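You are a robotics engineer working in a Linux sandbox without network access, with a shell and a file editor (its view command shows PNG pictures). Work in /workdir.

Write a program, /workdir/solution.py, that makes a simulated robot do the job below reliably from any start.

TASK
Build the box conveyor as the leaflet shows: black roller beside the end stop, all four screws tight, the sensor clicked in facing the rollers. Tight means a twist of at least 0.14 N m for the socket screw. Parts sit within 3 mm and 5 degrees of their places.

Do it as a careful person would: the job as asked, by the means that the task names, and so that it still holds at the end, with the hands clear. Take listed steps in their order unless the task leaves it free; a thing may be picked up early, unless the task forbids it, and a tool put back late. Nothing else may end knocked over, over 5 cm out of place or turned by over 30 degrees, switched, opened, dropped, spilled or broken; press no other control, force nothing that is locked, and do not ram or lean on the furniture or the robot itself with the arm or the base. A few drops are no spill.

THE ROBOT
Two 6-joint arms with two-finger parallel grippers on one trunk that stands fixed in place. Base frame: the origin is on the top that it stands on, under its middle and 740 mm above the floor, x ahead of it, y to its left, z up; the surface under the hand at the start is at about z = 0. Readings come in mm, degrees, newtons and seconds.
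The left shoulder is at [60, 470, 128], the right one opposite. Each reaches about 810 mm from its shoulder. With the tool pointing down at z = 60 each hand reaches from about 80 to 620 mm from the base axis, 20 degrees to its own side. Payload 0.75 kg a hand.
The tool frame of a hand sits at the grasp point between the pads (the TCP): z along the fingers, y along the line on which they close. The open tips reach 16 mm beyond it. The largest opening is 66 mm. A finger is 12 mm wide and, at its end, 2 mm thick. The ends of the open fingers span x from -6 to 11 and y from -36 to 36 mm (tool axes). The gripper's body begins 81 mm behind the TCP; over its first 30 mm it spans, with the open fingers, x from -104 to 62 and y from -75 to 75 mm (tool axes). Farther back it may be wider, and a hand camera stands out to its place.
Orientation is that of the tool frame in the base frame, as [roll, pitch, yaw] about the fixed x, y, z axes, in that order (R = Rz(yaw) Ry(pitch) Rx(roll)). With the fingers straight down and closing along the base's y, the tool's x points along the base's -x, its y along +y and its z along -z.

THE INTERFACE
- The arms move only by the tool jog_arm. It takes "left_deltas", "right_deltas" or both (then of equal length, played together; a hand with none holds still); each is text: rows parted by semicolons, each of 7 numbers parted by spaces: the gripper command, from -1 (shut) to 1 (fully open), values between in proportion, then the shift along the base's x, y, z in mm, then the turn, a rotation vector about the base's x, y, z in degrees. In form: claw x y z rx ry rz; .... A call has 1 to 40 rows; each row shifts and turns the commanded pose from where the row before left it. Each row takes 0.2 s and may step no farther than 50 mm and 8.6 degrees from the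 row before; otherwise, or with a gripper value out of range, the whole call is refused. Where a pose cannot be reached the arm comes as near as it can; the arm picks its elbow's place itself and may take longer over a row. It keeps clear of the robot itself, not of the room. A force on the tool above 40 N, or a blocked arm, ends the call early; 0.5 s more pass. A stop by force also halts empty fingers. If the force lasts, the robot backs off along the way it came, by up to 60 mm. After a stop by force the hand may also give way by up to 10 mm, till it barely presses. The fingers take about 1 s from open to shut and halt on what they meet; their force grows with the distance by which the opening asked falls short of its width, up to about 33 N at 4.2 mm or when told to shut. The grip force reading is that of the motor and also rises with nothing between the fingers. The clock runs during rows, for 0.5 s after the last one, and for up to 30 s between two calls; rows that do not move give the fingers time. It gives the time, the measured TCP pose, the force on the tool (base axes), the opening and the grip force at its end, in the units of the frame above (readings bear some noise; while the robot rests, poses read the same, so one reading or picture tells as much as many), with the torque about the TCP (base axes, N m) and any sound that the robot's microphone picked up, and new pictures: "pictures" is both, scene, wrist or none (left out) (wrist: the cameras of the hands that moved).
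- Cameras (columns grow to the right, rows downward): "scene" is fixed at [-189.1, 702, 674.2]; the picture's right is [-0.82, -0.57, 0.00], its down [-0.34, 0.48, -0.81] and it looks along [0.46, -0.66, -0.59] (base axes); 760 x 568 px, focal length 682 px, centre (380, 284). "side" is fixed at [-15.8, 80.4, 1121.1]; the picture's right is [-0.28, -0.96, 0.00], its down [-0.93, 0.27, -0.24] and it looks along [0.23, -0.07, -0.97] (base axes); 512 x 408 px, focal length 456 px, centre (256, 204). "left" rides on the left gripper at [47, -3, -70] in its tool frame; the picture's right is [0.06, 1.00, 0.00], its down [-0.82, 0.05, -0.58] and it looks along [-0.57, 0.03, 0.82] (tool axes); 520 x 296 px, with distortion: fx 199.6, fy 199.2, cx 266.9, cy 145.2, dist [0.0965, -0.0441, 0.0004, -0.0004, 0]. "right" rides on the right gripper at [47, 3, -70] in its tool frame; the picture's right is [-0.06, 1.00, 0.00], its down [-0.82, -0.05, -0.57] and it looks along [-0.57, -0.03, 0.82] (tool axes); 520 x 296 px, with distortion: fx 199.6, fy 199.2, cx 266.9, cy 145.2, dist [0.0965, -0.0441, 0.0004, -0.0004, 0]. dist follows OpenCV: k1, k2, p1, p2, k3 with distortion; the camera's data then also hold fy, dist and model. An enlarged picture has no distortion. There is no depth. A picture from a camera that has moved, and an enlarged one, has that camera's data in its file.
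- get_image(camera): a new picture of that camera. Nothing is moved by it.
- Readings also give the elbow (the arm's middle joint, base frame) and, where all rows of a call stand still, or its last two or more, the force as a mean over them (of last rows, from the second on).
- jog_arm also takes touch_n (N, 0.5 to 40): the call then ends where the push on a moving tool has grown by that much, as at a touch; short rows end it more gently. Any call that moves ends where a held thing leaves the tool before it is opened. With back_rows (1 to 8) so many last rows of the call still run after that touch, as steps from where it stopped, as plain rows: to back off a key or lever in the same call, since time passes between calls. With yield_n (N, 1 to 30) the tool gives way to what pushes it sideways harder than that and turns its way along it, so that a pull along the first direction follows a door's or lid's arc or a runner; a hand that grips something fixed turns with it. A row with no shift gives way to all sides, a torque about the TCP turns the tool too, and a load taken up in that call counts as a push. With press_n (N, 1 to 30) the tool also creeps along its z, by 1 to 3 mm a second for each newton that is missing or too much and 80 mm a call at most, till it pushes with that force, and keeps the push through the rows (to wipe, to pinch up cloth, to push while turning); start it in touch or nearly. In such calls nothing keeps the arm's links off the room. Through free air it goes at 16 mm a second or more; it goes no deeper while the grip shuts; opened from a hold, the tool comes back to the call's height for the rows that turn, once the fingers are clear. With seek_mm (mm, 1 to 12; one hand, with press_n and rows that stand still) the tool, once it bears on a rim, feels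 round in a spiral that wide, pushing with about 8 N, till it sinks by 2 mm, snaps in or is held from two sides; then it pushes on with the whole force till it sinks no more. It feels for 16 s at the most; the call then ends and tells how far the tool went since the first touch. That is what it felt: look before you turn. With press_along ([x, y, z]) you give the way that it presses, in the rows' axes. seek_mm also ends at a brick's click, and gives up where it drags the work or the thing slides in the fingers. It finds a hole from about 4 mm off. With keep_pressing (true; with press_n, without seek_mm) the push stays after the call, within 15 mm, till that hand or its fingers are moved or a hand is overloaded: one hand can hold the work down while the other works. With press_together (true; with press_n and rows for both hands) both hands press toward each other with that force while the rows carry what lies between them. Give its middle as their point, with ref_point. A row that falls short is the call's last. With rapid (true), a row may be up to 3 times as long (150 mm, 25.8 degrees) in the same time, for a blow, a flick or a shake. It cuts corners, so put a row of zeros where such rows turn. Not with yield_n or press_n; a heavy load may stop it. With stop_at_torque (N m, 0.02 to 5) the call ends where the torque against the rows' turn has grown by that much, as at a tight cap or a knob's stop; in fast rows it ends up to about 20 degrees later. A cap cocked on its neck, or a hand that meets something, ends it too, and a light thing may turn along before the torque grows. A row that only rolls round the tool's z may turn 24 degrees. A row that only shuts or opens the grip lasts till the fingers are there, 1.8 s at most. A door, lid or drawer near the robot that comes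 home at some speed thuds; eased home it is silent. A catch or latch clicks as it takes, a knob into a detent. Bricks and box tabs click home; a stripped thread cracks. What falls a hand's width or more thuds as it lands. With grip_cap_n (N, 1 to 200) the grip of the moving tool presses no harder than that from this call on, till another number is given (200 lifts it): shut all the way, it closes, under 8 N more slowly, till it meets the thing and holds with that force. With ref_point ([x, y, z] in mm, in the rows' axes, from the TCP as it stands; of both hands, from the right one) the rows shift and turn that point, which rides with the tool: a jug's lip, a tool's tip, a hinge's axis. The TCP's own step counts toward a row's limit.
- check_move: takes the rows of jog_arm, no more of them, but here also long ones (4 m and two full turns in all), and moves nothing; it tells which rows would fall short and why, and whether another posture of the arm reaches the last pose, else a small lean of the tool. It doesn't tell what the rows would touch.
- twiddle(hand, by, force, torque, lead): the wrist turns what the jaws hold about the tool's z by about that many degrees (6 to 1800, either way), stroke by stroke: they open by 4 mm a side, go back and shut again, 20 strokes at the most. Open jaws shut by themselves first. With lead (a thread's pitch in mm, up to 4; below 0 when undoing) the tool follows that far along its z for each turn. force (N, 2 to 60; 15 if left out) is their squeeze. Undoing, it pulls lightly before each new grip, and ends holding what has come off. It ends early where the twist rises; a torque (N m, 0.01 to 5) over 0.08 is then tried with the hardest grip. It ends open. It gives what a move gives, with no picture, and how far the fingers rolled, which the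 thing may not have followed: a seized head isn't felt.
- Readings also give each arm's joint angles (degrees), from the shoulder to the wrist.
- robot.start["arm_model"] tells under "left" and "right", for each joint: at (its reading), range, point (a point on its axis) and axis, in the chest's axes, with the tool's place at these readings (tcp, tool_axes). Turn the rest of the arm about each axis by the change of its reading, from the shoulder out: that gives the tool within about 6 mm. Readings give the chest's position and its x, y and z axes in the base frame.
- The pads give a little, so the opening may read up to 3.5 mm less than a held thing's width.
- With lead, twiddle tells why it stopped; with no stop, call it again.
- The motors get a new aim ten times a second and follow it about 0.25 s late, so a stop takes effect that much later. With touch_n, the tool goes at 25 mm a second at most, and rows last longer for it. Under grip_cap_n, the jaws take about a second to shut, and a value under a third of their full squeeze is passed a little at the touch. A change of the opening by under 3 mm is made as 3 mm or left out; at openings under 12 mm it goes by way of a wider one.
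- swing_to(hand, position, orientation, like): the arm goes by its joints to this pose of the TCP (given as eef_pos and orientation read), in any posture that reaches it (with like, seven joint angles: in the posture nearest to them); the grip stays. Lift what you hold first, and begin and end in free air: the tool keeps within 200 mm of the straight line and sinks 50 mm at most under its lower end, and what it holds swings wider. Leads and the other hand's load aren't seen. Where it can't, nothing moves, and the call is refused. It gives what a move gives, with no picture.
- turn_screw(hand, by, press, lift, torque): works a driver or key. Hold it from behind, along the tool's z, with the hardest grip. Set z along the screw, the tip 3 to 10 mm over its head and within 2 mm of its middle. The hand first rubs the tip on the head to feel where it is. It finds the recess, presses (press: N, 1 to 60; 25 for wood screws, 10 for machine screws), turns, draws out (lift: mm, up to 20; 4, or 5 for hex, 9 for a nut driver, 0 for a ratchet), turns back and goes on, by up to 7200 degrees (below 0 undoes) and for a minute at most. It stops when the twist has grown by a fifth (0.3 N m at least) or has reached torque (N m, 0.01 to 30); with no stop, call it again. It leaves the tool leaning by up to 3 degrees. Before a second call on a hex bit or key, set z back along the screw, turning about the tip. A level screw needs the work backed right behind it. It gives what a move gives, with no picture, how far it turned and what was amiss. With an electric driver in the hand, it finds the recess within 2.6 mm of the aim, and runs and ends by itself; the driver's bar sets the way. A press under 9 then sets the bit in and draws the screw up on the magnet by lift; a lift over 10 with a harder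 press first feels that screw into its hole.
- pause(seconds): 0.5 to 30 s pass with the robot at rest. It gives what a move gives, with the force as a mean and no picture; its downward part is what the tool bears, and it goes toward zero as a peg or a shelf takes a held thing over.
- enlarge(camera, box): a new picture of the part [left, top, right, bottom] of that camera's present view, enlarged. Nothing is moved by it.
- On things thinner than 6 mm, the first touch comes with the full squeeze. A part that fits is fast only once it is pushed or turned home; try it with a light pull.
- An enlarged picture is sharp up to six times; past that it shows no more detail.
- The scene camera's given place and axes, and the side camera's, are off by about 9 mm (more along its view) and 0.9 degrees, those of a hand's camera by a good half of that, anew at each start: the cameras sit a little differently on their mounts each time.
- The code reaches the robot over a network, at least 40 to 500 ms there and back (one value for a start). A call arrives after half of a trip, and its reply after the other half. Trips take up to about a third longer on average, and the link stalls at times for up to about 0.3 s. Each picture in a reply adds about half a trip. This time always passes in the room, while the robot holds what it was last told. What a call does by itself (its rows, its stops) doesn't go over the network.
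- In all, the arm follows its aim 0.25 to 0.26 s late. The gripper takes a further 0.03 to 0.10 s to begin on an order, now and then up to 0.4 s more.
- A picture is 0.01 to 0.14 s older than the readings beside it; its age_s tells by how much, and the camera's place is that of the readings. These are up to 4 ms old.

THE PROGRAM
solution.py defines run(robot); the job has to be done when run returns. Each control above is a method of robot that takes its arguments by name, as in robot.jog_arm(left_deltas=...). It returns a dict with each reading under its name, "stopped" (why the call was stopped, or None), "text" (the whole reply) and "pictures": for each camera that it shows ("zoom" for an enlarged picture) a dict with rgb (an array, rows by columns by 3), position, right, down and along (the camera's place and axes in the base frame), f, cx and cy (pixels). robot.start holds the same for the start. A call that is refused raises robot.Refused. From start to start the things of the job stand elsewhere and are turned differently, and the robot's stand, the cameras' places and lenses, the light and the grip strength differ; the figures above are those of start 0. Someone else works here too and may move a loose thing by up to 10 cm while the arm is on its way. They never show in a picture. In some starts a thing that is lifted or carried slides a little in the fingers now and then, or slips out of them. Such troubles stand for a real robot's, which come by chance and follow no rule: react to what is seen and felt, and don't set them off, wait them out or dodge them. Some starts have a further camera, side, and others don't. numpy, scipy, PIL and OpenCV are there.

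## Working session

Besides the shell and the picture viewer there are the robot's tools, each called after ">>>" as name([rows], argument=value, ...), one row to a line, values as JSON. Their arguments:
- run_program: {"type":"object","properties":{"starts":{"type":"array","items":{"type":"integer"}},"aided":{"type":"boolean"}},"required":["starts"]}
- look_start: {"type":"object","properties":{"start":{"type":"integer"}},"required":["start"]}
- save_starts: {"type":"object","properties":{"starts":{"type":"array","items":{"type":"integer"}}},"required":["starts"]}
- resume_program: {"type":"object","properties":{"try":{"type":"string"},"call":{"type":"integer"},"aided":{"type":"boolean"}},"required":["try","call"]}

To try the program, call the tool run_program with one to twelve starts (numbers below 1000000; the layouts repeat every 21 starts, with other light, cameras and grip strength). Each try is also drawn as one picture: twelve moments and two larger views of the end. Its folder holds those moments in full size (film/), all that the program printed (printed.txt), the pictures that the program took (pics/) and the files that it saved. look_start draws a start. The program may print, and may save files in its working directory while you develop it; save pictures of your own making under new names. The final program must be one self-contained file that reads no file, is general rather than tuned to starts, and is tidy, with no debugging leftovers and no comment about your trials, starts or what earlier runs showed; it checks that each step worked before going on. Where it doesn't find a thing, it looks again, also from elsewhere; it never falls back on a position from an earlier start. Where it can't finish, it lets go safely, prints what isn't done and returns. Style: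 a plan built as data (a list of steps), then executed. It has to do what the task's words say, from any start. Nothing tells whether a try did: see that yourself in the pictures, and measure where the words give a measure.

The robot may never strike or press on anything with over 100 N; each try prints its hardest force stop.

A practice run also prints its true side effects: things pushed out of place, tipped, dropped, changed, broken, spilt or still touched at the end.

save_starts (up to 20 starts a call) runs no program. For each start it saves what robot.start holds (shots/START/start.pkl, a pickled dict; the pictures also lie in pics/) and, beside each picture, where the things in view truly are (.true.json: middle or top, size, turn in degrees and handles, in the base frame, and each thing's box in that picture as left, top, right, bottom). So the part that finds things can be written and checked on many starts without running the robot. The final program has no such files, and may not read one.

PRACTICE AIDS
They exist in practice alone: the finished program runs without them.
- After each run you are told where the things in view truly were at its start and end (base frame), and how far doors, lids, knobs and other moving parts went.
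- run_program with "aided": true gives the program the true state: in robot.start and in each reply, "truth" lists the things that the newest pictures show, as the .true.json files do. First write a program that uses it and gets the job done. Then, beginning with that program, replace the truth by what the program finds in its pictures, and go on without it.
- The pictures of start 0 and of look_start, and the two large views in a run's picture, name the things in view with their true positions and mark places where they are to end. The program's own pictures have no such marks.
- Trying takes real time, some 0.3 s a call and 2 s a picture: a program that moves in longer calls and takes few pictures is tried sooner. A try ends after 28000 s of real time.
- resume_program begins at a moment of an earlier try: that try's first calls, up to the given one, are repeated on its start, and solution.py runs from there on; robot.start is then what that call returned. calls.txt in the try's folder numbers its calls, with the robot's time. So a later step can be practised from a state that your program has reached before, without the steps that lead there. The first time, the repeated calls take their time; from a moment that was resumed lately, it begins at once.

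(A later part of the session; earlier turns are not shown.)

```bash
cd /workdir; cat src/g_eye.py src/h_arm.py
```

```text
# ---------------------------------------------------------------- a hand's camera


class Eye:
    """Turns a hand camera's pictures into views whose poses are corrected for the errors of arm and mount."""

    def __init__(self, calibration, mount):
        self.calibration = calibration
        self.nominal = self.mount = mount
        self.gains = np.ones(3)

    def tune(self, pictures, gap):
        """Finds the colour cast, and the camera's true place from where the open fingers appear."""
        self.gains = white_balance(pictures)
        views = [View(p, self.nominal, self.gains) for p in pictures]
        A = adjoint(self.nominal)
        cover = A @ spread(4, 4, 4, 0.35, 0.35, 0.35) @ A.T
        wide = [v for v in views if v.f < 300]
        for view in wide:
            view.blind[200:] = True
        starts = [self.nominal @ shift(x, y) @ inv(self.nominal) for x, y in ((0, 0), (6, 0), (-6, 0), (0, 6), (0, -6))]
        fits = [Fit(finger_shape(gap), wide, T, 2 * cover, layer="dark", widths=(12, 6, 3, 1.5)) for T in starts]
        fit = Fit(finger_shape(gap), views, np.eye(4), cover, layer="dark", widths=(3, 2, 1.2), start=max(fits, key=lambda f: f.support).T)
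        self.mount = inv(fit.T) @ self.nominal
        return fit.share

    def view(self, picture, gap):
        view = View(picture, self.mount, self.gains)
        view.blind = view.silhouette(finger_shape(gap).placed(np.eye(4)), 1.5 + view.f / 150)
        view.eye, view.reading = self, camera_pose(picture) @ inv(self.nominal)
        return self.correct(view)

    def correct(self, view):
        view.tool = self.calibration.true(view.reading)
        view.T = view.tool @ self.mount
        return view


class Chart:
    """A colour layer of several views, laid out on a level plane; what the solids hide counts as not seen."""

    def __init__(self, views, layer, z, cell, solids=(), box=(20, 680, -720, 720)):
        xs, ys = np.arange(box[0], box[1], cell), np.arange(box[2], box[3], cell)
        self.cell = cell
        self.points = np.stack(np.meshgrid(xs, ys, [z], indexing="ij"), -1)[:, :, 0].astype(float)
        above = [(None, np.maximum(corners, (-np.inf, -np.inf, z))) for _, corners in solids if corners[:, 2].max() > z]
        total, weights = np.zeros(self.points.shape[:2]), np.zeros(self.points.shape[:2])
        for view in views:
            pixels, rays = view.project(self.points), self.points - view.T[:3, 3]
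            weight = view.shows(pixels, 1, view.silhouette(above, 2)) * (rays @ view.T[:3, 2] > 20) * (9e4 / (rays ** 2).sum(-1)) ** 2
            total += weight * view.sample(layer, pixels)
            weights += weight
        self.seen = weights > 0.03
        self.values = total / np.maximum(weights, 1e-9) * self.seen

    def largest_patch(self):
        count, labels, stats, _ = cv2.connectedComponentsWithStats(cv2.erode((self.values > 0.5).astype(np.uint8), disc(1)))
        if count < 2:
            raise Trouble("the table or the leaflet is not in sight")
        return self.points[labels == 1 + stats[1:, cv2.CC_STAT_AREA].argmax()]

    def cells(self, points):
        return np.round((np.asarray(points)[..., 1::-1] - self.points[0, 0, 1::-1]) / self.cell).astype(np.int32)

    def confine(self, outline, solids):
        """Clears the colour outside an outline and under the solids."""
        mask = cv2.fillConvexPoly(np.zeros(self.seen.shape, np.uint8), self.cells(outline), 1)
        for _, corners in solids:
            cv2.fillConvexPoly(mask, cv2.convexHull(self.cells(corners)), 0)
        mask = cv2.erode(mask, disc(8 / self.cell)) > 0
        self.values, self.seen = self.values * mask, self.seen | ~mask
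        return self

    def footprint(self, solids, reach):
        size = 2 * reach + 1
        mask = np.zeros((5 * size,) * 2, np.float32)
        for _, corners in solids:
            cv2.fillConvexPoly(mask, cv2.convexHull(np.round(5 * (corners[:, 1::-1] * 0.95 / self.cell + reach) + 2).astype(np.int32)), 1)
        return cv2.resize(mask, (size, size), interpolation=cv2.INTER_AREA)

    def matches(self, kind, rest, least, most):
        """Poses at which the footprint of a kind is most filled with the colour, and most free of it around."""
        border, reach = disc(max(8, kind.length / 20) / self.cell), int((0.7 * kind.length + 12) / self.cell)
        signed = ((2 * self.values - 1) * self.seen).astype(np.float32)
        best, yaws = np.full(signed.shape, -1.0), np.zeros(signed.shape)
        for yaw in np.arange(0, kind.symmetry, np.clip(900 / kind.length, 3, 15)):
            inside = self.footprint(kind.bulk.placed(turn(z=yaw) @ rest), reach)
            around = cv2.dilate(inside, border) - cv2.dilate(inside, disc(1))
            score = cv2.filter2D(signed, -1, 0.6 * inside / inside.sum() - 0.4 * around / around.sum(), borderType=cv2.BORDER_CONSTANT)
            yaws[score > best] = yaw
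            best = np.maximum(best, score)
        found = []
        while len(found) < most and best.max() > least:
            at = np.unravel_index(best.argmax(), best.shape)
            found.append((best[at], shift(*self.points[at][:2]) @ turn(z=yaws[at]) @ rest))
            for point in apply(found[-1][1], kind.spine):
                best[np.linalg.norm(self.points[..., :2] - point[:2], axis=-1) < max(1.3 * kind.radius, 16)] = -1
        return found
# ---------------------------------------------------------------- moving an arm

NO_MOVE = np.array([0.03, 0.04, 0.06, 0.1, 0.1, 0.12])
WIDEST = 66.0
STIFFNESS = np.array([2.7, 2.7, 2.7, 0.4, 0.4, 0.4])  # N m per degree


class Trouble(Exception):
    """A move or a check went wrong; the step is to be tried anew."""


class Drive:
    """Keeps track of the commanded pose, and learns by how much a command must lead each joint against friction and sag."""

    FRICTION, UNDER_LOAD, SAG = (0.16, 0.35, 0.3, 0.15, 0.27, 0.2), (0, 0.87, 0.3, 0, 0, 0), (0, -1.45, -0.6, 0, -0.8, 0)
    NEARBY = 0.17

    def __init__(self, links, q):
        self.links, self.x = links, np.r_[self.FRICTION, self.UNDER_LOAD, self.SAG, np.zeros(6)]
        self.cover = spread(*np.repeat((0.06, 0.08, 0.2, self.NEARBY, 0), 6))
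        self.restart(q)

    def restart(self, q):
        """The robot has set the commanded pose by itself, somewhere near these joint angles."""
        self.aim = self.links.chain(q + self.lead(q, np.zeros(6)))[1]
        self.cover[24:] = self.cover[:, 24:] = 0
        self.cover[24:, 24:] = spread(4, 4, 8, 0.8, 0.8, 0.4)

    def terms(self, q, signs):
        levers = self.links.levers(*self.links.chain(q))[1]
        return np.hstack([np.diag(signs), np.diag(signs * np.abs(levers)), np.diag(levers), np.eye(6)])

    def lead(self, q, signs):
        return self.terms(q, signs) @ self.x

    def travel(self, degrees):
        keep = np.r_[np.ones(18), np.full(6, 0.93 * np.exp(-degrees / 40)), np.ones(6)]
        self.x *= keep[:24]
        self.cover = self.cover * np.outer(keep, keep) + np.diag(1 - keep ** 2) * self.NEARBY ** 2

    def learn(self, q, signs):
        """Takes in where the joints have come to rest after moving freely in these directions."""
        frames, tool = self.links.chain(q)
        axes = self.links.levers(frames, tool)[0]
        J = np.vstack([np.cross(axes, tool[:3, 3] - frames[:, :3, 3]).T * RAD, tool[:3, :3].T @ axes.T])
        H = np.c_[self.terms(q, signs), -np.linalg.pinv(J, 1e-3)][signs != 0]
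        miss = (self.links.joints(self.aim) - q - self.lead(q, signs))[signs != 0]
        gain = self.cover @ H.T @ np.linalg.inv(H @ self.cover @ H.T + np.diag(0.08 ** 2 + (miss / 4) ** 2))
        step, self.cover = gain @ miss, self.cover - gain @ H @ self.cover
        self.x, self.aim = self.x + step[:24], shift(*step[24:27]) @ self.aim @ turn(*step[27:])


class Arm:
    """One arm. Goals are true poses of the tool."""

    def __init__(self, robot, side, belief, sounds):
        self.robot, self.side, self.sign, self.sounds = robot, side, 1 if side == "left" else -1, sounds
        self.links = Links(robot.start["arm_model"][side], np.array(robot.start["chest position"]))
        self.calibration = Calibration(self.links, belief)
        self.take(robot.start)
        self.eye = Eye(self.calibration, inv(self.reading) @ camera_pose(robot.start["pictures"][side]))
        self.drive, self.opening = Drive(self.links, self.q), WIDEST
        self.part = self.hold = self.taken = self.spot = None
        self.misses = 0

    def take(self, reply):
        axes = Rotation.from_euler("xyz", reply[self.side + "_orientation"], degrees=True).as_matrix()
        self.reading = pose(reply[self.side + "_eef_pos"], axes)
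        self.q, self.gap = self.links.joints(self.reading), reply[self.side + "_finger_gap"]
        return reply

    def listen(self, reply):
        self.sounds += re.findall("[a-z]+", str(reply.get("heard", "")))
        return reply

    @property
    def tool(self):
        return self.calibration.true(self.reading)

    def joints_for(self, goal):
        return self.links.joints(self.calibration.reading_for(goal))

    def picture(self, box=(0, 0, 520, 296)):
        return self.listen(self.robot.enlarge(camera=self.side, box=[int(v) for v in box]))["pictures"]["zoom"]

    def jog(self, steps):
        claw = 2 * self.opening / WIDEST - 1
        rows = ";".join(" ".join(f"{v:.4f}" for v in (claw, *step)) for step in steps)
        return self.take(self.listen(self.robot.jog_arm(**{self.side + "_deltas": rows}, pictures="none")))

    def play(self, steps, aim):
        reply, self.drive.aim = self.jog(steps), aim
        if reply["stopped"]:
            self.drive.restart(self.q)
            raise Trouble(f"the {self.side} arm was stopped: {reply['stopped']}")
        return reply

    def command(self, path, pace):
        """Plays commanded joint angles, cut into rows of at most pace mm."""
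        rows = [self.links.joints(self.drive.aim)]
        for q in path:
            way = gap_to(*self.links.tools(np.array([rows[-1], q])))
            turning = max(np.linalg.norm(way[3:]), np.abs(q - rows[-1]).max())
            rows += list(np.linspace(rows[-1], q, 1 + int(np.ceil(max(np.linalg.norm(way[:3]) / pace, turning / 6.5, 1))))[1:])
        poses = [self.drive.aim] + list(self.links.tools(np.array(rows[1:])))
        for first in range(0, len(poses) - 1, 40):
            reply = self.play([gap_to(a, b) for a, b in zip(poses[first:], poses[first + 1:first + 41])], poses[:first + 41][-1])
        return reply

    def follow(self, joints, pace=28.0, free=True):
        """Moves the joints through waypoints; a tool that is not free pushes by what it falls short."""
        drive, before, path = self.drive, self.q, []
        drive.travel(np.abs(joints[-1] - before).max())
        lead = self.links.joints(drive.aim) - before
        for q in joints:
            signs = np.sign(q - before) * (np.abs(q - before) > NO_MOVE)
            q = np.where(signs != 0, q, before)
            low, high = drive.lead(q, -np.ones(6)), drive.lead(q, np.ones(6))
            new = np.where(signs > 0, high, np.where(signs < 0, low, np.clip(lead, low, high)))
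            if np.abs(new - lead).max() > 0.5:
                path.append(before + lead + 0.8 * (new - lead))
            path.append(q + new)
            before, lead = q, new
        reply = self.command(path, pace)
        if free and signs.any():
            drive.learn(self.q, signs)
        return reply

    def slide(self, goal, pace=14.0, free=True):
        """Moves the tool in a straight line."""
        start = self.tool
        way = gap_to(start, goal)
        count = int(np.linalg.norm(way[:3]) / pace) + 1
        return self.follow([self.joints_for(moved(start, way * k / count)) for k in range(1, count + 1)], free=free)

    def settle(self, goal, tolerance=0.6, tries=5):
        """Corrects the tool's pose till it is near enough, and tells how far off it stays."""
        for left in range(tries, -1, -1):
            miss = gap_to(self.tool, goal)
            off = max(np.linalg.norm(miss[:3]), np.linalg.norm(miss[3:]))
            if off < tolerance or not left:
                return off
            self.slide(goal)

    def relax(self):
        """Takes the command back to where the joints push neither way."""
        self.command([self.q + self.drive.lead(self.q, np.zeros(6))], 28.0)

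    def push(self, q, force):
        """Leads each joint from these angles by just so much that the blocked tool pushes straight down, with about that force."""
        torques = self.links.levers(*self.links.chain(q))[1] * force / 2
        self.command([q + self.drive.lead(q, np.sign(torques) * (np.abs(torques) > 0.1)) + torques / STIFFNESS], 4.0)

    def roll(self, degrees, pace=20.0):
        """Turns the tool about its own axis, and tells the twist that it then exerts."""
        count = int(np.ceil(abs(degrees) / pace))
        reply = self.play([np.r_[0, 0, 0, self.drive.aim[:3, 2] * degrees / count]] * count, self.drive.aim @ turn(z=degrees))
        return -self.reading[:3, 2] @ reply[self.side + "_wrist_torque"]

    def open(self, opening):
        self.opening = float(np.clip(opening, 0, WIDEST))
        self.jog(np.zeros((1, 6)))

    def load(self):
        """The pose of the part in the hand."""
        return self.tool @ inv(self.hold.T)
```

```bash
cd /workdir; cat src/i_world.py src/j_plan.py
```

```text
# ---------------------------------------------------------------- the things on the table

SEATED_COVER = spread(0.7, 0.7, 0.7, 0.5, 0.5, 0.5)


def sighted(view, points, blockers):
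    """Which of the points a view shows."""
    ahead = (points - view.T[:3, 3]) @ view.T[:3, 2] > 20
    return ahead & view.shows(view.project(points), 1) & ~hidden(view.T[:3, 3], points, blockers)


def refine(kind, views, guess, cover, blockers, start=None):
    """Fits a kind of thing by all its edges, from a start or else from the guess and from where its colour is."""
    distance, sway = np.linalg.norm(guess[:3, 3] - views[0].T[:3, 3]), np.sqrt(cover[0, 0])
    blur = min(np.sqrt(np.trace(cover[:3, :3])) + np.sqrt(np.trace(cover[3:, 3:])) * RAD * kind.length / 3, kind.radius) / distance

    def rough(layer, f):
        return Fit(kind.shape, views, guess, cover, blockers, layer, [w for w in (20, 12, 7, 4, 2.5) if w < 1.5 * blur * f]).T

    def best(starts):
        fits = [Fit(kind.shape, views, guess, cover, blockers, "plain", (2.5, 1.5, 1.0), T) for T in starts]
        return max(fits, key=lambda f: f.score - 0.5 * f.surprise)

    starts, sharpest = [guess if start is None else start], max(view.f for view in views)
    if start is None and blur * views[0].f > 2:
        starts.append(rough(kind.layer, views[0].f))
    if start is None and sharpest > 300 and kind.length < 60:
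        starts += [rough("plain", sharpest), rough("dark" if kind is SCREW else kind.layer, sharpest)]
    fit = best(starts)
    if kind in ROLLERS:
        fit = best([fit.T @ shift(x) for x in (0, 4, -4, 8, -8, 12, -12) if abs(x) < 2 * sway])
    fit.fill = 1.0
    if kind.layer not in ("plain", "wood"):
        points, covers = apply(fit.T, kind.spine), blockers + kind.shape.placed(fit.T)[1:] * (kind is SENSOR)
        values = np.hstack([v.sample(kind.layer, v.project(points)[None])[0][sighted(v, points, covers)] for v in views])
        fit.fill = values.mean() if len(values) else 0.0
    coloured = fit.fill > 0.4 or (kind is SCREW and fit.share > 0.76 and fit.count > 50)
    fit.good = fit.share > (0.47 if kind in ROLLERS else 0.6) and fit.support > 12 and coloured
    return fit


def faces(T, eye):
    """Whether a sensor at this pose turns its lens towards the eye."""
    return unit(apply(inv(T), eye) - LENS)[1] < -0.3


def shows_lens(view, T):
    """Whether a view shows something other than the orange housing where the lens of a sensor at this pose belongs."""
    points = apply(T, LENS + 3 * np.array([X, -X, Z, -Z]))
    return faces(T, view.T[:3, 3]) and sighted(view, points, []).all() and view.sample("orange", view.project(points)[None]).mean() < 0.3


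def cradled(rest, place, T):
    """The pose in the notches of a rest at that place for a roller near T, or None if it does not lie there."""
    there = inv(place) @ T
    if abs(there[0, 3]) < rest.length / 2 - 8 and abs(there[1, 3]) < 20 and abs(there[1, 0]) > 0.98:
        return shift(*apply(place, there[0, 3] * X)[:2], 22) @ turn(z=heading(T[:3, 0]))
    return None


class Thing:
    size = 6

    def __init__(self, kind, T):
        self.kind, self.T, self.sighted, self.misses = kind, T, T, 0

    def adjust(self, step):
        self.T = self.T @ twist(step)

    def solids(self):
        return self.kind.bulk.placed(self.T)


class World:
    """Where the frame and the things are; every sighting also improves the calibration of the arm."""

    def __init__(self, belief, arms):
        self.belief, self.things, self.seated, self.refuted = belief, [], [], []
        self.frame = self.top = self.bare = None
        posts = Shape().cylinder(56, 0, 45, 12).cylinder(42, 0, 110, 12).cylinder(24, 0, 1000, 12)
        for arm in arms:
            base = shift(*arm.links.shoulder[:2])
            posts.cylinder(112, 0, 16, 12, T=base).cylinder(80, 0, 62, 12, T=base).cylinder(58, 0, 170, 12, T=base)
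        self.room = posts.solids

    def solids(self, but=()):
        return self.room + [s for thing in self.things if thing not in but for s in thing.solids()]

    def blockers(self, but=()):
        """The solids that may hide something."""
        return self.room + [s for thing in self.things if thing not in but for s in thing.kind.shape.placed(thing.T)]

    def add(self, kind, T):
        self.things.append(Thing(kind, T))
        self.put(self.things[-1], T)
        return self.things[-1]

    def put(self, thing, T):
        """Starts anew on a thing's pose; its height follows from what bears it, where that is plain."""
        kind, cover = thing.kind, thing.kind.cover
        if kind in ROLLERS:
            T = T @ turn(x=-np.degrees(np.arctan2(T[2, 1], T[2, 2])))
        if kind in PARTS:
            borne = self.borne(thing, T)
            if borne is None:
                T = raised(T, max(-kind.lowest(T), 0))
            else:
                T, axes = borne, adjoint(pose(axes=borne[:3, :3].T))
                cover = axes @ spread(5, 5, 0.5, 0.7, 0.7, 6) @ axes.T
        thing.T = T
        self.belief.add(thing, cover)

    def borne(self, thing, T):
        """The pose near T of a part that lies flat on the table, or of a roller in the notches of its rest."""
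        kind, flat = thing.kind, thing.kind.flat(T)
        points = apply(flat, kind.spine)
        for rest in self.of(*ROLLER_RESTS) if kind in ROLLERS else ():
            if cradled(rest.kind, rest.T, T) is not None:
                return cradled(rest.kind, rest.T, T)
        under = np.vstack([points * (1, 1, 0) + z * Z for z in (2, 5)])
        near = np.abs(points - apply(T, kind.spine)).max() < (11 if kind in ROLLERS else 5.5)
        return flat if near and clearances(under[None], 0.0, self.solids([thing])).min() > 2 else None

    def remove(self, thing):
        self.belief.drop(thing)
        self.things.remove(thing)

    def observe(self, views, thing, start=None, blockers=()):
        """Fits a thing in views that were taken at one pose; a good fit is taken in."""
        view, calibration = views[0], views[0].eye.calibration
        calibration.travel(view.reading)
        for each in views:
            each.eye.correct(each)
        H = np.zeros((6, len(self.belief.cover)))
        H[:, self.belief.slots(thing)] = np.eye(6)
        H[:, self.belief.slots(calibration)] = -adjoint(inv(thing.T) @ view.tool) @ calibration.model(view.reading)[1]
        cover = 2 * H @ self.belief.cover @ H.T
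        fit = refine(thing.kind, views, thing.T, cover, self.blockers([thing]) + list(blockers), start)
        if fit.good:
            self.belief.learn(H, fit.information, (fit.information + np.linalg.inv(cover)) @ untwist(inv(thing.T) @ fit.T))
            for each in views:
                each.eye.correct(each)
        return fit

    def find_frame(self, views):
        """Finds the frame in the first views of a hand that is not yet calibrated."""
        outline = Kind("outline", Shape().box((-178, 200), (-82, 82), (0, 1)), "grey", [], np.ones(6))
        T = Chart(views, "grey", WALL_TOP, 4, box=(60, 560, -450, 450)).matches(outline, np.eye(4), -1, 1)[0][1]
        sway, chance = np.array([18, 10, 10, 2.5, 2.5, 2]), np.random.default_rng(0)
        starts = [T @ turn(z=180 * k) @ twist(chance.normal(size=6) * sway * (k > 1)) for k in range(24)]
        frame = frame_kind()
        fits = [Fit(frame.shape, views, start, spread(*1.5 * sway), widths=(12, 7, 4, 2.5)) for start in starts]
        T = max(fits, key=lambda f: f.support - 0.6 * f.count).T
        fit = Fit(frame.shape, views[:1], T, spread(9, 9, 9, 2, 2, 2), widths=(7, 4, 2.5, 1.5))
        if fit.share < 0.65 or fit.support < 80:
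            return False
        self.frame = self.frame or self.add(frame, shift(*T[:2, 3]) @ turn(z=heading(T[:3, 0])))
        return self.observe(views[:1], self.frame, fit.T).good

    def find_room(self, views):
        """Finds the table top, the wall along its right edge, and the leaflet: the largest pale patch behind the frame."""
        self.bare = Chart(views, "table", 0, 4)
        top = self.bare.largest_patch()
        self.top = cv2.convexHull(top[top[:, 0] < 610, :2].astype(np.float32))[:, 0]
        edge = max(top[np.abs(top[:, 0] - x) < 60, 1].min() for x in (320, 440))
        self.room += Shape().box((-400, 900), (edge - 100, edge), (0, 1000)).solids
        x = self.frame.T[0, 3]
        patch = Chart(views, "grey", 0, 4, self.solids(), (x + 100, x + 360, -350, 350)).largest_patch()
        foot = patch[patch[:, 0] < patch[:, 0].min() + 60]
        T = shift(foot[:, 0].min() + 5, (foot[:, 1].min() + foot[:, 1].max()) / 2) @ turn(z=-90)
        self.room += LEAFLET.bulk.placed(Fit(LEAFLET.shape, views, T, LEAFLET.cover, self.solids(), widths=(12, 7, 4, 2)).T)

    def of(self, *kinds):
        return [thing for thing in self.things if thing.kind in kinds]

    def missing(self, kind):
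        return kind.count - len(self.of(kind)) - sum(step.kind is kind for step in self.seated)

    def leads(self, views, kind):
        """Where the colours suggest a thing of this kind."""
        for rest in kind.rests[:2]:
            level = 0.7 * kind.bulk.placed(rest)[0][1][:, 2].max() + 1
            if kind in ROLLER_RESTS:
                chart = Chart(views, kind.layer, level + 6, 4, self.room + self.frame.solids())
                chart.values = closed(chart.values, 5)
                chart.confine(self.top, [s for thing in self.things if thing.kind.layer == "wood" for s in thing.solids()])
            else:
                chart = Chart(views, kind.layer, level, 2 if kind.length < 60 else 4, self.solids())
            yield from chart.confine(self.top, self.room).matches(kind, rest, 0.2, self.missing(kind) + (12 if kind is SCREW else 3))

    def can_rest(self, kind, T):
        """Whether a thing can be at this pose: not in the table, and a screw on its tip only in its holder."""
        if kind is SCREW and T[2, 2] > 0.7:
            return all((np.abs(apply(inv(holder.T), T[:3, 3])[:2]) < (98, 12)).all() for holder in self.of(HOLDER))
        return kind.lowest(T) > -8

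    def search(self, views, kind, least=0.66):
        """Adds the things of a kind that the views show and that are not known yet."""
        fits, solids = [], self.solids()
        for match, T in self.leads(views, kind) if self.missing(kind) else ():
            near = sorted(views, key=lambda v: np.linalg.norm(v.T[:3, 3] - T[:3, 3]))
            near = [v for v in near if sighted(v, apply(raised(T, 30 * (kind.layer == "wood")), kind.spine), solids).mean() > 0.2][:5]
            for guess in kind.lookalikes(T) if near else ():
                fit = refine(kind, near, guess, kind.cover, solids)
                refuted = sum(np.linalg.norm(place - fit.T[:3, 3]) < 12 for place in self.refuted)
                if fit.good and self.can_rest(kind, fit.T) and fit.share > min(least + 0.05 * max(refuted - 1, 0), 0.8) - 0.4 * max(match - 0.5, 0):
                    load = sum(kind in ROLLER_RESTS and cradled(kind, fit.T, roller.T) is not None for roller in self.of(*ROLLERS))
                    fits.append(((fit.share - 0.45) ** 2 * fit.fill * (match + 0.3) * (1 + 2 * load), fit.T))
        for _, T in sorted(fits, key=lambda f: -f[0]):
            others = [s for thing in self.things if kind.layer != "wood" or thing.kind.layer == "wood" for s in thing.solids()]
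            taken = (clearances(apply(T, kind.spine)[:, None], 0.0, others).min(1, initial=20) < -1).mean() > 0.6
            if self.missing(kind) and not taken:
                self.add(kind, T)

    def find_all(self, views):
        """Finds the large things, improves the calibration on them, and then finds all things anew."""
        for kind in LARGE:
            self.search(views, kind)
        for view in views:
            self.tie(view)
        for thing in self.of(*LARGE):
            self.remove(thing)
        for kind in LARGE + LARGE + (SCREW,):
            self.search([view.eye.correct(view) for view in views], kind)
        for thing in self.of(*PARTS):
            self.put(thing, thing.sighted)

    def tie(self, view):
        """Observes every large thing with clear edges that a view shows well."""
        for thing in self.things:
            points = apply(raised(thing.T, 10), thing.kind.spine)
            if np.linalg.norm(thing.T[:3, 3] - view.T[:3, 3]) < 400 and thing.kind not in (SCREW, STEEL_ROLLER):
                if sighted(view, points, [] if thing is self.frame else self.solids([thing])).mean() > 0.3:
                    self.observe([view], thing)

    def confirm(self, views, thing):
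        """Fits a loose thing anew, allowing for a small move and for a mistaken turn; tells whether it is still there."""
        kind, level = thing.kind, adjoint(pose(axes=thing.T[:3, :3].T))
        self.belief.fade(thing, np.ones(6), level @ spread(2, 2, 0.2, 0.2, 0.2, 2) @ level.T)
        fits = [refine(kind, views, T, kind.cover, self.blockers([thing])) for T in kind.lookalikes(thing.T)]
        best = max(fits, key=lambda f: f.score + 0.03 * f.count * (f is fits[0]))
        if best.good and (best is not fits[0] or np.linalg.norm(best.T[:3, 3] - thing.T[:3, 3]) > 8):
            self.put(thing, best.T)
        return best.good and self.observe(views, thing, best.T).good

    def is_home(self, views, thing, seat):
        """Whether a part fits the pictures in its seat at least as well as when it is caught on the way in."""
        kind, T, blockers = thing.kind, self.frame.T @ seat, self.blockers([thing])
        homes = [refine(kind, views, raised(T, -depth), SEATED_COVER, blockers) for depth in ((0, 2.5, 5) if kind is SCREW else (0,))]
        home, caught = max(homes, key=lambda f: f.score), [raised(T, kind.entry)]
        if kind.length > 60:
            caught += [raised(T, kind.entry / 2) @ turn(y=k * kind.entry / kind.length / RAD) for k in (1, -1)]
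        rivals = [refine(kind, views, start, 2 * SEATED_COVER, blockers, start).score for start in caught]
        note('   home', '%.2f %d %.1f' % (home.share, home.count, home.fill), fmt(untwist(inv(T) @ home.T)), 'score %.0f' % home.score, fmt(rivals, 0))
        return home.good and home.score > max(rivals) - 0.02 * home.count and (kind is not SENSOR or shows_lens(views[-1], home.T))

    def build_in(self, thing, step):
        """From now on a part counts as a piece of the frame."""
        self.remove(thing)
        self.seated.append(step)
        self.frame.kind = frame_kind(self.seated)

    def take_out(self, step):
        """A part that was seated counts as a loose thing again."""
        self.seated.remove(step)
        self.frame.kind = frame_kind(self.seated)
        self.add(step.kind, self.frame.T @ step.seat)
# ---------------------------------------------------------------- grasps and routes

BACK_OFF = 45.0
TABLE = Shape().box((-500, 1000), (-1000, 1000), (-50, -1.5)).solids


def down(yaw, pitch=0.0):
    """The tool pointing down; a positive pitch lifts the side of its camera."""
    return turn(z=yaw) @ turn(y=180 + pitch)


class Hold:
    """A way to hold a part: the tool's pose in the part's axes, the width gripped, and the opening on the way there."""

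    def __init__(self, T, width, opening, cost):
        self.T, self.width, self.opening, self.cost = T, width, opening, cost


def allow(kind, T, depth, width, cost=0.0):
    """Adds holds that bring a point of the pads, so far from the fingers' ends, to the origin of T."""
    for spare, tight in ((15, 0.0), (8, 2.0)):
        kind.holds.append(Hold(T @ shift(-2.0, 0, depth - 16), width, width + spare, cost + tight))


def list_holds():
    pitches = (-36, -24, -12, 0, 12, 24, 36)
    for kind in ROLLERS:
        kind.turns = [turn(x=roll) @ turn(z=yaw) for roll in range(0, 360, 10) for yaw in (0, 180)]
        for x, pitch in product((-26, -16, -6, 8, 22), pitches):
            hold = shift(x) @ down(0, pitch)
            unseen = apply(inv(hold), (-62, 0, 0))[0] - 42
            allow(kind, hold, 7, 2 * kind.radius, (x / 22) ** 2 + np.clip(unseen, 0, 4))
    for kind in (RAIL, END_STOP):
        kind.turns = [np.eye(4), turn(z=180)]
        kind.skews = [turn(x=roll) @ T for roll in (-17, -10, 10, 17) for T in kind.turns]
    for x, z, pitch in product((0, -8, 8, -18, 18, -30, 30), (-2, 0, 2), pitches):
        allow(RAIL, shift(x, 0, z + 5.5 * abs(np.sin(pitch * RAD))) @ down(0, pitch), 0, 26, (x / 5) ** 2 + z + 2)
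    for x, z, pitch in product((0, -12, 12, -28, 28), (6, 10), pitches):
        allow(END_STOP, shift(x, 0, z) @ down(0, pitch), 6, 20, (x / 8) ** 2 + z / 4)
    for yaw, pitch in product((0, 180), range(-180, 180, 10)):
        for z in (0, 6, 12):
            allow(SENSOR, shift(z=z) @ down(yaw + 90, pitch), 6, 24)
        allow(SENSOR, shift(0, -1.5, 10) @ down(yaw, pitch), 6, 23, 15)
    SCREW.turns = [turn(z=yaw) for yaw in range(0, 360, 10)]
    for depth, pitch in product((3, 5), (-110, -95, -81, -65, -48, -40, -32, -20, 0, 20, 32, 40, 48, 65, 81, 95, 110)):
        allow(SCREW, shift(z=10) @ down(0, pitch), depth, 13, (5 - depth) / 2 + (pitch > 0) * 2)
    for kind in (SCREW, *ROLLERS):
        kind.skews = [T @ shift(y=y) for y in (-5, 5) for T in kind.turns]
    for lean, yaw, depth in product((81, 90), (0, 180), (2.5, 4)):
        allow(SCREW, turn(x=-lean) @ down(yaw), depth, 27.5, 3)


def strain(arm, tools):
    """How near the joints come to their limits at these poses; infinite beyond them."""
    q = arm.links.joints(tools) - arm.calibration.offsets()
    margin = np.minimum(q - JOINT_RANGES[:, 0], JOINT_RANGES[:, 1] - q)
    return np.where(margin.min(-1) < 0, np.inf, 3 * (np.clip(1 - margin / 18, 0, 1) ** 2).sum(-1))


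def room_for(arm, tools, opening, solids, extra=np.zeros((0, 4)), far=20.0):
    """How far the hand (with extra balls) and the forearm stay from the solids at each of these poses."""
    balls = np.vstack([hand_balls(opening), extra])
    centres = balls[:, :3] @ np.swapaxes(tools[:, :3, :3], 1, 2) + tools[:, None, :3, 3]
    elbows, wrists = arm.links.elbows(arm.links.joints(tools)), tools[:, :3, 3] - arm.links.hand * tools[:, :3, 2]
    forearm = np.stack([elbows + share * (wrists - elbows) for share in (0, 0.3, 0.6, 0.8)], 1)
    radii, fingers = balls[:, 3] + 3 * (balls[:, 3] > 0), balls[:, 3] == 0
    groups = ((centres[:, fingers], 0.0), (centres[:, ~fingers], radii[~fingers]), (forearm, 40.0))
    return np.min([clearances(points, radius, solids, far).min(1) for points, radius in groups], 0)


def leaning(tools):
    """A cost for how far the tool leans, and for how far its fingers stand at different heights."""
    tilt, slant = np.degrees(np.arccos(np.clip(-tools[..., 2, 2], -1, 1))), np.degrees(np.arcsin(np.abs(tools[..., 2, 1]).clip(0, 1)))
    return np.where((tilt < 53) & (slant < 32), (tilt / 30) ** 2 + (slant / 12) ** 2, np.inf)


def rate(arm, kind, holds, T, solids, given=0.0, most=900, picking=False):
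    """For each hold of a part at T: the cost (added to the given one) of its best turn, and that turn."""
    turns = np.array(kind.turns + kind.skews * picking)
    tools = (T @ turns)[None] @ np.array([hold.T for hold in holds])[:, None]
    cost = leaning(tools) + np.reshape(given, (-1, 1))
    cost[:, len(kind.turns):] += 6
    chosen = np.nonzero(np.isfinite(cost))
    ways = np.array([tools[chosen], tools[chosen] @ shift(z=-BACK_OFF / 2), tools[chosen] @ shift(z=-BACK_OFF),
                     raised(tools[chosen], BACK_OFF / 2), raised(tools[chosen], BACK_OFF)])
    estimate = cost[chosen] + strain(arm, ways[::2]).max(0)
    best = np.argsort(estimate)[:min(most, np.isfinite(estimate).sum())]
    openings, final = np.array([holds[h].opening for h in chosen[0][best]]), np.full(cost.shape, np.inf)
    for opening in set(openings):
        each = best[openings == opening]
        poses = ways[:, each].reshape(-1, 4, 4)
        room = room_for(arm, poses, opening, solids, far=8.0).reshape(5, -1).min(0)
        room = np.minimum(room, 2 * room_for(arm, ways[0, each], opening, TABLE))
        final[chosen[0][each], chosen[1][each]] = np.where(room > 0.8, estimate[each] + 14 / np.clip(room, 0.8, 8) - 1.75, np.inf)
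    return final.min(1), turns[final.argmin(1)]


class Move:
    """A pick: which arm takes which thing how, and where it lays it down if it cannot bring it to its goal."""

    def __init__(self, cost=np.inf, arm=None, thing=None, hold=None, turn=None, spot=None):
        self.cost, self.arm, self.thing, self.hold, self.turn, self.spot = cost, arm, thing, hold, turn, spot

    def tool(self):
        return self.thing.T @ self.turn @ self.hold.T


class Planner:
    def __init__(self, world, arms):
        self.world, self.arms, self.chance = world, arms, np.random.default_rng(1)
        self.failures = dict.fromkeys(arms, 0)

    def burden(self, thing):
        """A cost for taking a thing that other parts lean on, or that the fingers have missed before."""
        lifted = np.array([apply(raised(thing.T, dz), thing.kind.spine) for dz in (12, 24)])
        others = [s for other in self.world.things if other is not thing and other.kind in PARTS for s in other.solids()]
        return 25.0 * (clearances(lifted, 0.4 * thing.kind.radius, others).min(initial=1) < 0) + 3 * thing.misses

    def finals(self, kind, goal, solids):
        """For each arm, the cost of each hold at the goal; one that would merely set the part upright counts as a long detour."""
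        base = np.array([hold.cost for hold in kind.holds])
        detour = base + 50 + 3 * leaning(goal @ np.array([hold.T for hold in kind.holds]))
        return {arm: np.minimum(rate(arm, kind, kind.holds, goal, solids, base + 4 * self.failures[arm])[0], detour) for arm in self.arms}

    def first_move(self, things, goal, aside, most=900):
        """The best way to bring one of these things to the goal, or to a spot from which it can get there."""
        kind, best, sources = things[0].kind, Move(), []
        base, finals = np.array([hold.cost for hold in kind.holds]), self.finals(kind, goal, self.world.solids(things))
        for thing, arm in product(things, self.arms):
            costs, turns = rate(arm, kind, kind.holds, thing.T, self.world.solids([thing]), base + self.burden(thing), most, True)
            sources.append((costs, arm, thing, turns))
            total = costs + np.where(finals[arm] - base < 50, finals[arm] - base, np.inf)
            if total.min() < best.cost and not aside:
                best = Move(total.min(), arm, thing, kind.holds[total.argmin()], turns[total.argmin()])
        costs, arm, thing, turns = min(sources, key=lambda source: source[0].min())
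        if best.cost > costs.min() + 18 and np.isfinite(costs.min()):
            cost, h, spot = self.relay(arm, kind, kind.holds, costs, finals, self.world.solids([thing]))
            if cost + 12 < best.cost:
                best = Move(cost, arm, thing, kind.holds[h], turns[h], spot)
        return self.first_move(things, goal, aside, 30000) if best.arm is None and most < 30000 else best

    def free_spots(self, kind, rests, solids):
        bare = self.world.bare
        green = cv2.erode((closed(bare.values.astype(np.float32), 2) > 0.6).astype(np.uint8), disc((kind.radius + 8) / bare.cell))
        spots = np.array([shift(x, y) @ turn(z=yaw) @ rests[k % len(rests)] for k, (x, y, yaw) in
                          enumerate(self.chance.uniform((90, -430, 0), (480, 430, 360), (4000, 3)))])
        spines = kind.spine @ np.swapaxes(spots[:, :3, :3], 1, 2) + spots[:, None, :3, 3]
        column, row = np.moveaxis(np.clip(bare.cells(spines), 0, np.array(green.shape[::-1]) - 1), -1, 0)
        room = clearances(spines, kind.radius, solids, 40.0).min(1)
        keep = (room > 14) & green[row, column].all(1)
        return zip(spots[keep], room[keep])

    def relay(self, arm, kind, holds, costs, finals, solids, rests=None):
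        """The best free spot at which this arm can lay a part down so that an arm can take it on to its goal."""
        best, tried = (np.inf, 0, None), 0
        for spot, room in self.free_spots(kind, rests or kind.rests[:1 if kind is SCREW else 3], solids):
            first = rate(arm, kind, holds, spot, solids, costs, 10)[0] + (40 - room) / 8
            if first.min() < best[0]:
                second = min(rate(other, kind, kind.holds, spot, solids, finals[other], 10)[0].min() for other in self.arms)
                best, tried = min(best, (first.min() + min(second, 100), first.argmin(), spot), key=lambda b: b[0]), tried + 1
            if tried > (400 if best[0] > 50 else 150):
                break
        return best

    def route(self, arm, goal):
        """Joint angles of the lowest path to the goal that keeps the arm and its load clear."""
        start, solids, options = arm.tool, self.world.solids() + TABLE, []
        load = np.c_[apply(inv(arm.hold.T), arm.part.spine), np.full(len(arm.part.spine), arm.part.radius)] if arm.part else np.zeros((0, 4))
        for height, share in product((0, 120, 165, 215, 270), (0, 0.5, 1)):
            ups = [arm.links.drawn_in(raised(T, max(height - T[2, 3], 0)), 0) if height > T[2, 3] else T for T in (start, goal)]
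            poses = [start, ups[0]] + [arm.links.drawn_in(T, share) for T in ups if share] + [ups[1], goal]
            q = arm.links.joints(np.array(poses))
            tools = arm.links.tools(np.vstack([np.linspace(a, b, 2 + int(np.abs(b - a).max() / 2.5)) for a, b in zip(q, q[1:])]))
            room = room_for(arm, tools, arm.gap, solids, load, 30.0)
            need = np.minimum(*(room[k] + 0.3 * np.linalg.norm(tools[:, :3, 3] - tools[k, :3, 3], axis=1) for k in (0, -1))).clip(None, 22)
            beyond = np.maximum(JOINT_RANGES[:, 0] - q[1:-1], q[1:-1] - JOINT_RANGES[:, 1]).max()
            options.append(((room - need).min() - max(beyond - 5, 0), poses))
            if options[-1][0] > -1:
                break
        return [arm.joints_for(T) for T in max(options, key=lambda option: option[0])[1][1:]]


list_holds()
```

```bash
cd /workdir; sed -n 1,250p src/k_job.py
```

```text
# ---------------------------------------------------------------- the job

# Places for looking, given for the left hand: x, y, z, yaw and pitch.
SURVEY = [(330, 130, 235, 0, 0), (370, 130, 215, 70, -10), (350, 130, 215, -80, 10), (200, 130, 215, -80, 0), (220, 130, 215, 0, 20),
          (200, 150, 215, 80, 0), (300, 400, 215, 80, 0), (300, 400, 215, 0, 20), (300, 400, 215, -80, 0), (390, 400, 215, 0, 0)]
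PARKING = (300, 410, 225, 0, 0)
FINGER_BOX = (150, 70, 400, 200)
IN_HAND_COVER = spread(3, 0.5, 2, 1.0, 4, 1.0)
SLIP_COVER = spread(4, 0.6, 4, 1.5, 9, 1.5)
PADS = np.array(list(product((-2, 2, 6), [0], (4, 8, 12, 15))), float)
TIGHT = 0.14


def station(arm, x, y, z, yaw, pitch):
    return shift(x, arm.sign * y, z) @ down(arm.sign * yaw, pitch)


class Job:
    def __init__(self, robot):
        self.robot, self.sounds, belief = robot, [], Belief()
        self.arms = [Arm(robot, side, belief, self.sounds) for side in ("left", "right")]
        self.world = World(belief, self.arms)
        self.planner = Planner(self.world, self.arms)
        self.last_seen, self.lost = np.array([300.0, 0.0, 0.0]), False

    # ---- moving and looking

    def travel(self, arm, goal):
        for other in self.arms:
            if other is not arm:
                self.park(other)
        arm.follow(self.planner.route(arm, goal))

    def park(self, arm):
        goal = station(arm, *PARKING)
        if np.linalg.norm(gap_to(arm.tool, goal)[:3]) > 40:
            arm.follow(self.planner.route(arm, goal))

    def pictures(self, arm, *focus):
        """A wide view, and a close one of each set of points."""
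        views = [arm.eye.view(arm.picture(), arm.gap)]
        for points in focus:
            pixels = np.clip(views[0].project(points), 0, views[0].size)
            half = np.maximum(np.ptp(pixels, axis=0) / 2 + 14, (52, 36))
            middle = np.clip((pixels.min(0) + pixels.max(0)) / 2 + (5, -2), half, views[0].size - half)
            if half[0] < 170 and half[1] < 140:
                views.append(arm.eye.view(arm.picture(np.r_[middle - half, middle + half]), arm.gap))
        return views

    def survey(self):
        """Calibrates both hands on the frame and finds all things."""
        world, views = self.world, []
        for arm in self.arms:
            arm.open(WIDEST)
            pictures = []
            for place in SURVEY:
                self.travel(arm, station(arm, *place))
                pictures += [arm.picture()] if pictures else [arm.picture(FINGER_BOX), arm.picture()]
            arm.eye.tune(pictures[:5], arm.gap)
            own = [arm.eye.view(picture, arm.gap) for picture in pictures[1:]]
            if not any(world.find_frame([own[k] for k in order]) for order in ((2, 0, 4), (4, 3, 0), (3, 2, 1))):
                raise Trouble("the frame is not in sight")
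            for k in (4, 3, 0, 1, 5, 7, 8, 9, 6):
                world.observe([own[k]], world.frame)
            views += own
        world.find_room([view.eye.correct(view) for view in views])
        world.find_all(views)
        for kind in PARTS:
            if world.missing(kind):
                self.hunt(kind)

    def hunt(self, kind):
        """Looks for missing parts from other places, first from near where something was last seen."""
        world, views, self.lost = self.world, [], False
        for arm in sorted(self.arms, key=lambda a: -a.sign * self.last_seen[1]):
            arm.open(WIDEST)
            goals = [moved(station(arm, *place), self.planner.chance.uniform(-1, 1, 6) * (20, 20, 0, 0, 0, 8)) for place in SURVEY]
            for goal in sorted(goals, key=lambda T: np.linalg.norm(T[:2, 3] - self.last_seen[:2])):
                self.travel(arm, goal)
                views += self.pictures(arm)
                world.tie(views[-1])
                if len(views) > 1:
                    world.search(views, kind, 0.77 if len(views) < 6 else 0.72)
                if not world.missing(kind):
                    return
        world.search(views, kind, 0.64)

    def lose(self, thing):
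        self.last_seen, self.lost = thing.T[:3, 3], True
        self.world.refuted.append(self.last_seen)
        self.world.remove(thing)
        raise Trouble(f"the {thing.kind.name} is not where it was")

    def look_at(self, arm, thing):
        """Pictures of a thing from where the hand is; they also renew the frame's pose if they show it."""
        views, frame = self.pictures(arm, np.vstack([corners for _, corners in thing.solids()])), self.world.frame
        if sighted(views[0], apply(raised(frame.T, WALL_TOP), frame.kind.spine), []).mean() > 0.3:
            self.world.observe(views[:1], frame)
        return views

    def approach(self, thing):
        """Brings a hand to where it has a good view of a thing, from another side each time; gives that arm."""
        solids, blockers, options = self.world.solids(), self.world.blockers([thing]), []
        for arm, yaw, pitch in product(self.arms, range(-180, 180, 15), (-25, 0, 25)):
            T = shift(*thing.T[:3, 3]) @ down(yaw, pitch) @ shift(z=-65 - thing.kind.radius)
            eye = (T @ arm.eye.mount)[:3, 3]
            covered = hidden(eye, apply(thing.T, thing.kind.spine), blockers).mean() + (thing.kind is SENSOR and not faces(thing.T, eye))
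            cost = strain(arm, T) + 100 / max(room_for(arm, T[None], WIDEST, solids)[0], 0.1) + 20 * covered
            options.append((cost + abs(pitch) / 10 + self.planner.chance.uniform(0, 8), arm, T))
        _, arm, T = min(options, key=lambda option: option[0])
        arm.open(WIDEST)
        self.travel(arm, T)
        return arm

    def sight(self, arm, thing):
        """Measures a loose thing from close by."""
        if not self.world.confirm(self.look_at(arm, thing), thing):
            self.lose(thing)

    def loaded(self):
        """The arm that holds a part, if any."""
        return next((arm for arm in self.arms if arm.part), None)

    def goal_of(self, kind):
        """Where the next part of a kind belongs."""
        return self.world.frame.T @ next(step.seat for step in PLAN if step.kind is kind and step not in self.world.seated)

    def check_grip(self, arm):
        """Notices when the part has left the fingers."""
        if arm.part and not -5.5 < arm.gap - arm.hold.width < 4:
            name, self.last_seen, self.lost, arm.part = arm.part.name, arm.tool[:3, 3], True, None
            raise Trouble(f"the {name} is not in the fingers")

    def measure(self, arm, *focus):
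        """Measures how the part sits in the fingers, allowing for a slip, and where the frame is."""
        self.check_grip(arm)
        kind, to_part, taken = arm.part, adjoint(arm.hold.T @ shift(z=12)), arm.tool @ inv(arm.taken)
        views, blockers = self.pictures(arm, *focus), self.world.blockers()
        fit = refine(kind, views, taken, to_part @ IN_HAND_COVER @ to_part.T, blockers, arm.load())
        if fit.share < (0.6 if kind in ROLLERS else 0.72):
            slips = [taken @ twist(to_part @ (x, 0, z, 0, pitch, 0)) for x, z, pitch in product((0, -8, 8), (0, 5), (0, -15, 15))]
            slipped = max((refine(kind, views, T, to_part @ SLIP_COVER @ to_part.T, blockers) for T in slips), key=lambda f: f.score)
            pinched = clearances(apply(arm.tool, PADS)[None], 0.0, kind.shape.placed(slipped.T)).min() < 0
            if slipped.good and pinched and slipped.score > fit.score + 0.08 * fit.count:
                fit, arm.taken = slipped, inv(slipped.T) @ arm.tool
        CUR['hand'] = '%.2f/%d' % (fit.share, fit.count)
        if fit.good:
            arm.hold = Hold(inv(fit.T) @ arm.tool, arm.hold.width, arm.hold.opening, 0.0)
        return self.world.observe(views, self.world.frame, blockers=kind.shape.placed(arm.load())).good and fit.good

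    # ---- picking and laying down

    def pick(self, move):
        """Takes a thing up, unless it turns out to lie elsewhere than was planned for."""
        arm, thing = move.arm, move.thing
        planned = move.tool()
        arm.open(move.hold.opening)
        self.travel(arm, planned @ shift(z=-BACK_OFF))
        for distance in (BACK_OFF / 2, 8):
            self.sight(arm, thing)
            change = gap_to(planned, move.tool())
            if np.linalg.norm(change[:3]) > 7 or np.linalg.norm(change[3:]) > 9:
                return
            arm.slide(move.tool() @ shift(z=-distance))
        arm.settle(move.tool() @ shift(z=-8), 1.2, 2)
        arm.slide(move.tool())
        arm.settle(move.tool(), 1.2, 1)
        thing.misses += 1
        arm.open(0)
        if not -5.5 < arm.gap - move.hold.width < 4:
            arm.open(move.hold.opening)
            arm.slide(arm.tool @ shift(z=-BACK_OFF))
            raise Trouble(f"the fingers missed the {thing.kind.name}")
        slip = untwist(inv(move.tool()) @ arm.tool) * (1, 0, 1, 0, 1, 0)
        arm.part, arm.hold = thing.kind, Hold(move.hold.T @ twist(slip), move.hold.width, move.hold.opening, 0.0)
        arm.taken, arm.spot, arm.misses = arm.hold.T, move.spot, 0
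        self.world.remove(thing)
        arm.slide(raised(arm.tool, BACK_OFF), pace=10)
        self.check_grip(arm)

    def fetch(self, things, aside=False):
        """Takes up one of the things; if none seems to offer a hold, has a closer look at them."""
        move = self.planner.first_move(things, self.goal_of(things[0].kind), aside)
        if move.arm:
            return self.pick(move)
        for thing in things:
            self.sight(self.approach(thing), thing)
        raise Trouble(f"no hand can get hold of the {things[0].kind.name}")

    def let_go(self, arm):
        """Opens the fingers and backs off; gives the thing that was held."""
        thing = self.world.add(arm.part, arm.load())
        arm.part = None
        arm.open(arm.hold.opening)
        arm.slide(arm.tool @ shift(z=-BACK_OFF / 2))
        arm.slide(arm.tool @ shift(z=-BACK_OFF / 2))
        return thing

    def landing(self, arm, T):
        """How the held part is best turned to come down at T, or None if it cannot."""
        costs, turns = rate(arm, arm.part, [arm.hold], T, self.world.solids())
        return turns[0] if np.isfinite(costs[0]) else None

    def lay_down(self, arm):
        """Lays the part on a free spot of the table from which it can be taken to its seat."""
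        kind, solids = arm.part, self.world.solids()
        self.measure(arm, apply(arm.load(), kind.spine))
        if arm.spot is None or self.landing(arm, arm.spot) is None:
            finals = self.planner.finals(kind, self.goal_of(kind), solids)
            arm.spot = self.planner.relay(arm, kind, [arm.hold], np.zeros(1), finals, solids)[2]
        if arm.spot is None:
            hanging = pose(axes=(down(0) @ inv(arm.hold.T))[:3, :3])
            arm.spot = self.planner.relay(arm, kind, [arm.hold], np.zeros(1), finals, solids, [raised(hanging, -kind.lowest(hanging))])[2]
        if arm.spot is None:
            raise Trouble(f"there is no free spot for the {kind.name}")
        spot = arm.spot @ self.landing(arm, arm.spot)
        spot = raised(spot, -kind.lowest(spot))
        self.travel(arm, raised(spot, BACK_OFF) @ arm.hold.T)
        self.measure(arm, apply(arm.load(), kind.spine))
        arm.slide(raised(spot, 8) @ arm.hold.T)
        arm.slide(raised(spot, -3) @ arm.hold.T, pace=4, free=False)
        self.sight(arm, self.let_go(arm))

    # ---- fitting parts

    def accept(self, arm, thing, step):
        """Looks whether a thing is home in the seat of a step, and if so counts it to the frame."""
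        home = self.world.is_home(self.look_at(arm, thing), thing, step.seat)
        if home:
            self.world.build_in(thing, step)
        return home

    def insert(self, arm, step, turned):
        """Brings the held part into its seat; tells whether it is there when the hand has let go."""
        kind, world = arm.part, self.world

        def aim(height, x=0.0, y=0.0):
            return raised(world.frame.T @ shift(x, y) @ step.seat, height) @ turned @ arm.hold.T

        def height():
            return (arm.load()[:3, 3] - (world.frame.T @ step.seat)[:3, 3])[2]

        def measure():
            return self.measure(arm, *[apply(world.frame.T @ step.seat, ends) for ends in kind.ends])

        arm.misses += 1
        self.travel(arm, aim(kind.above + 22))
        measure()
        arm.slide(aim(kind.above + 4))
        measure()
```

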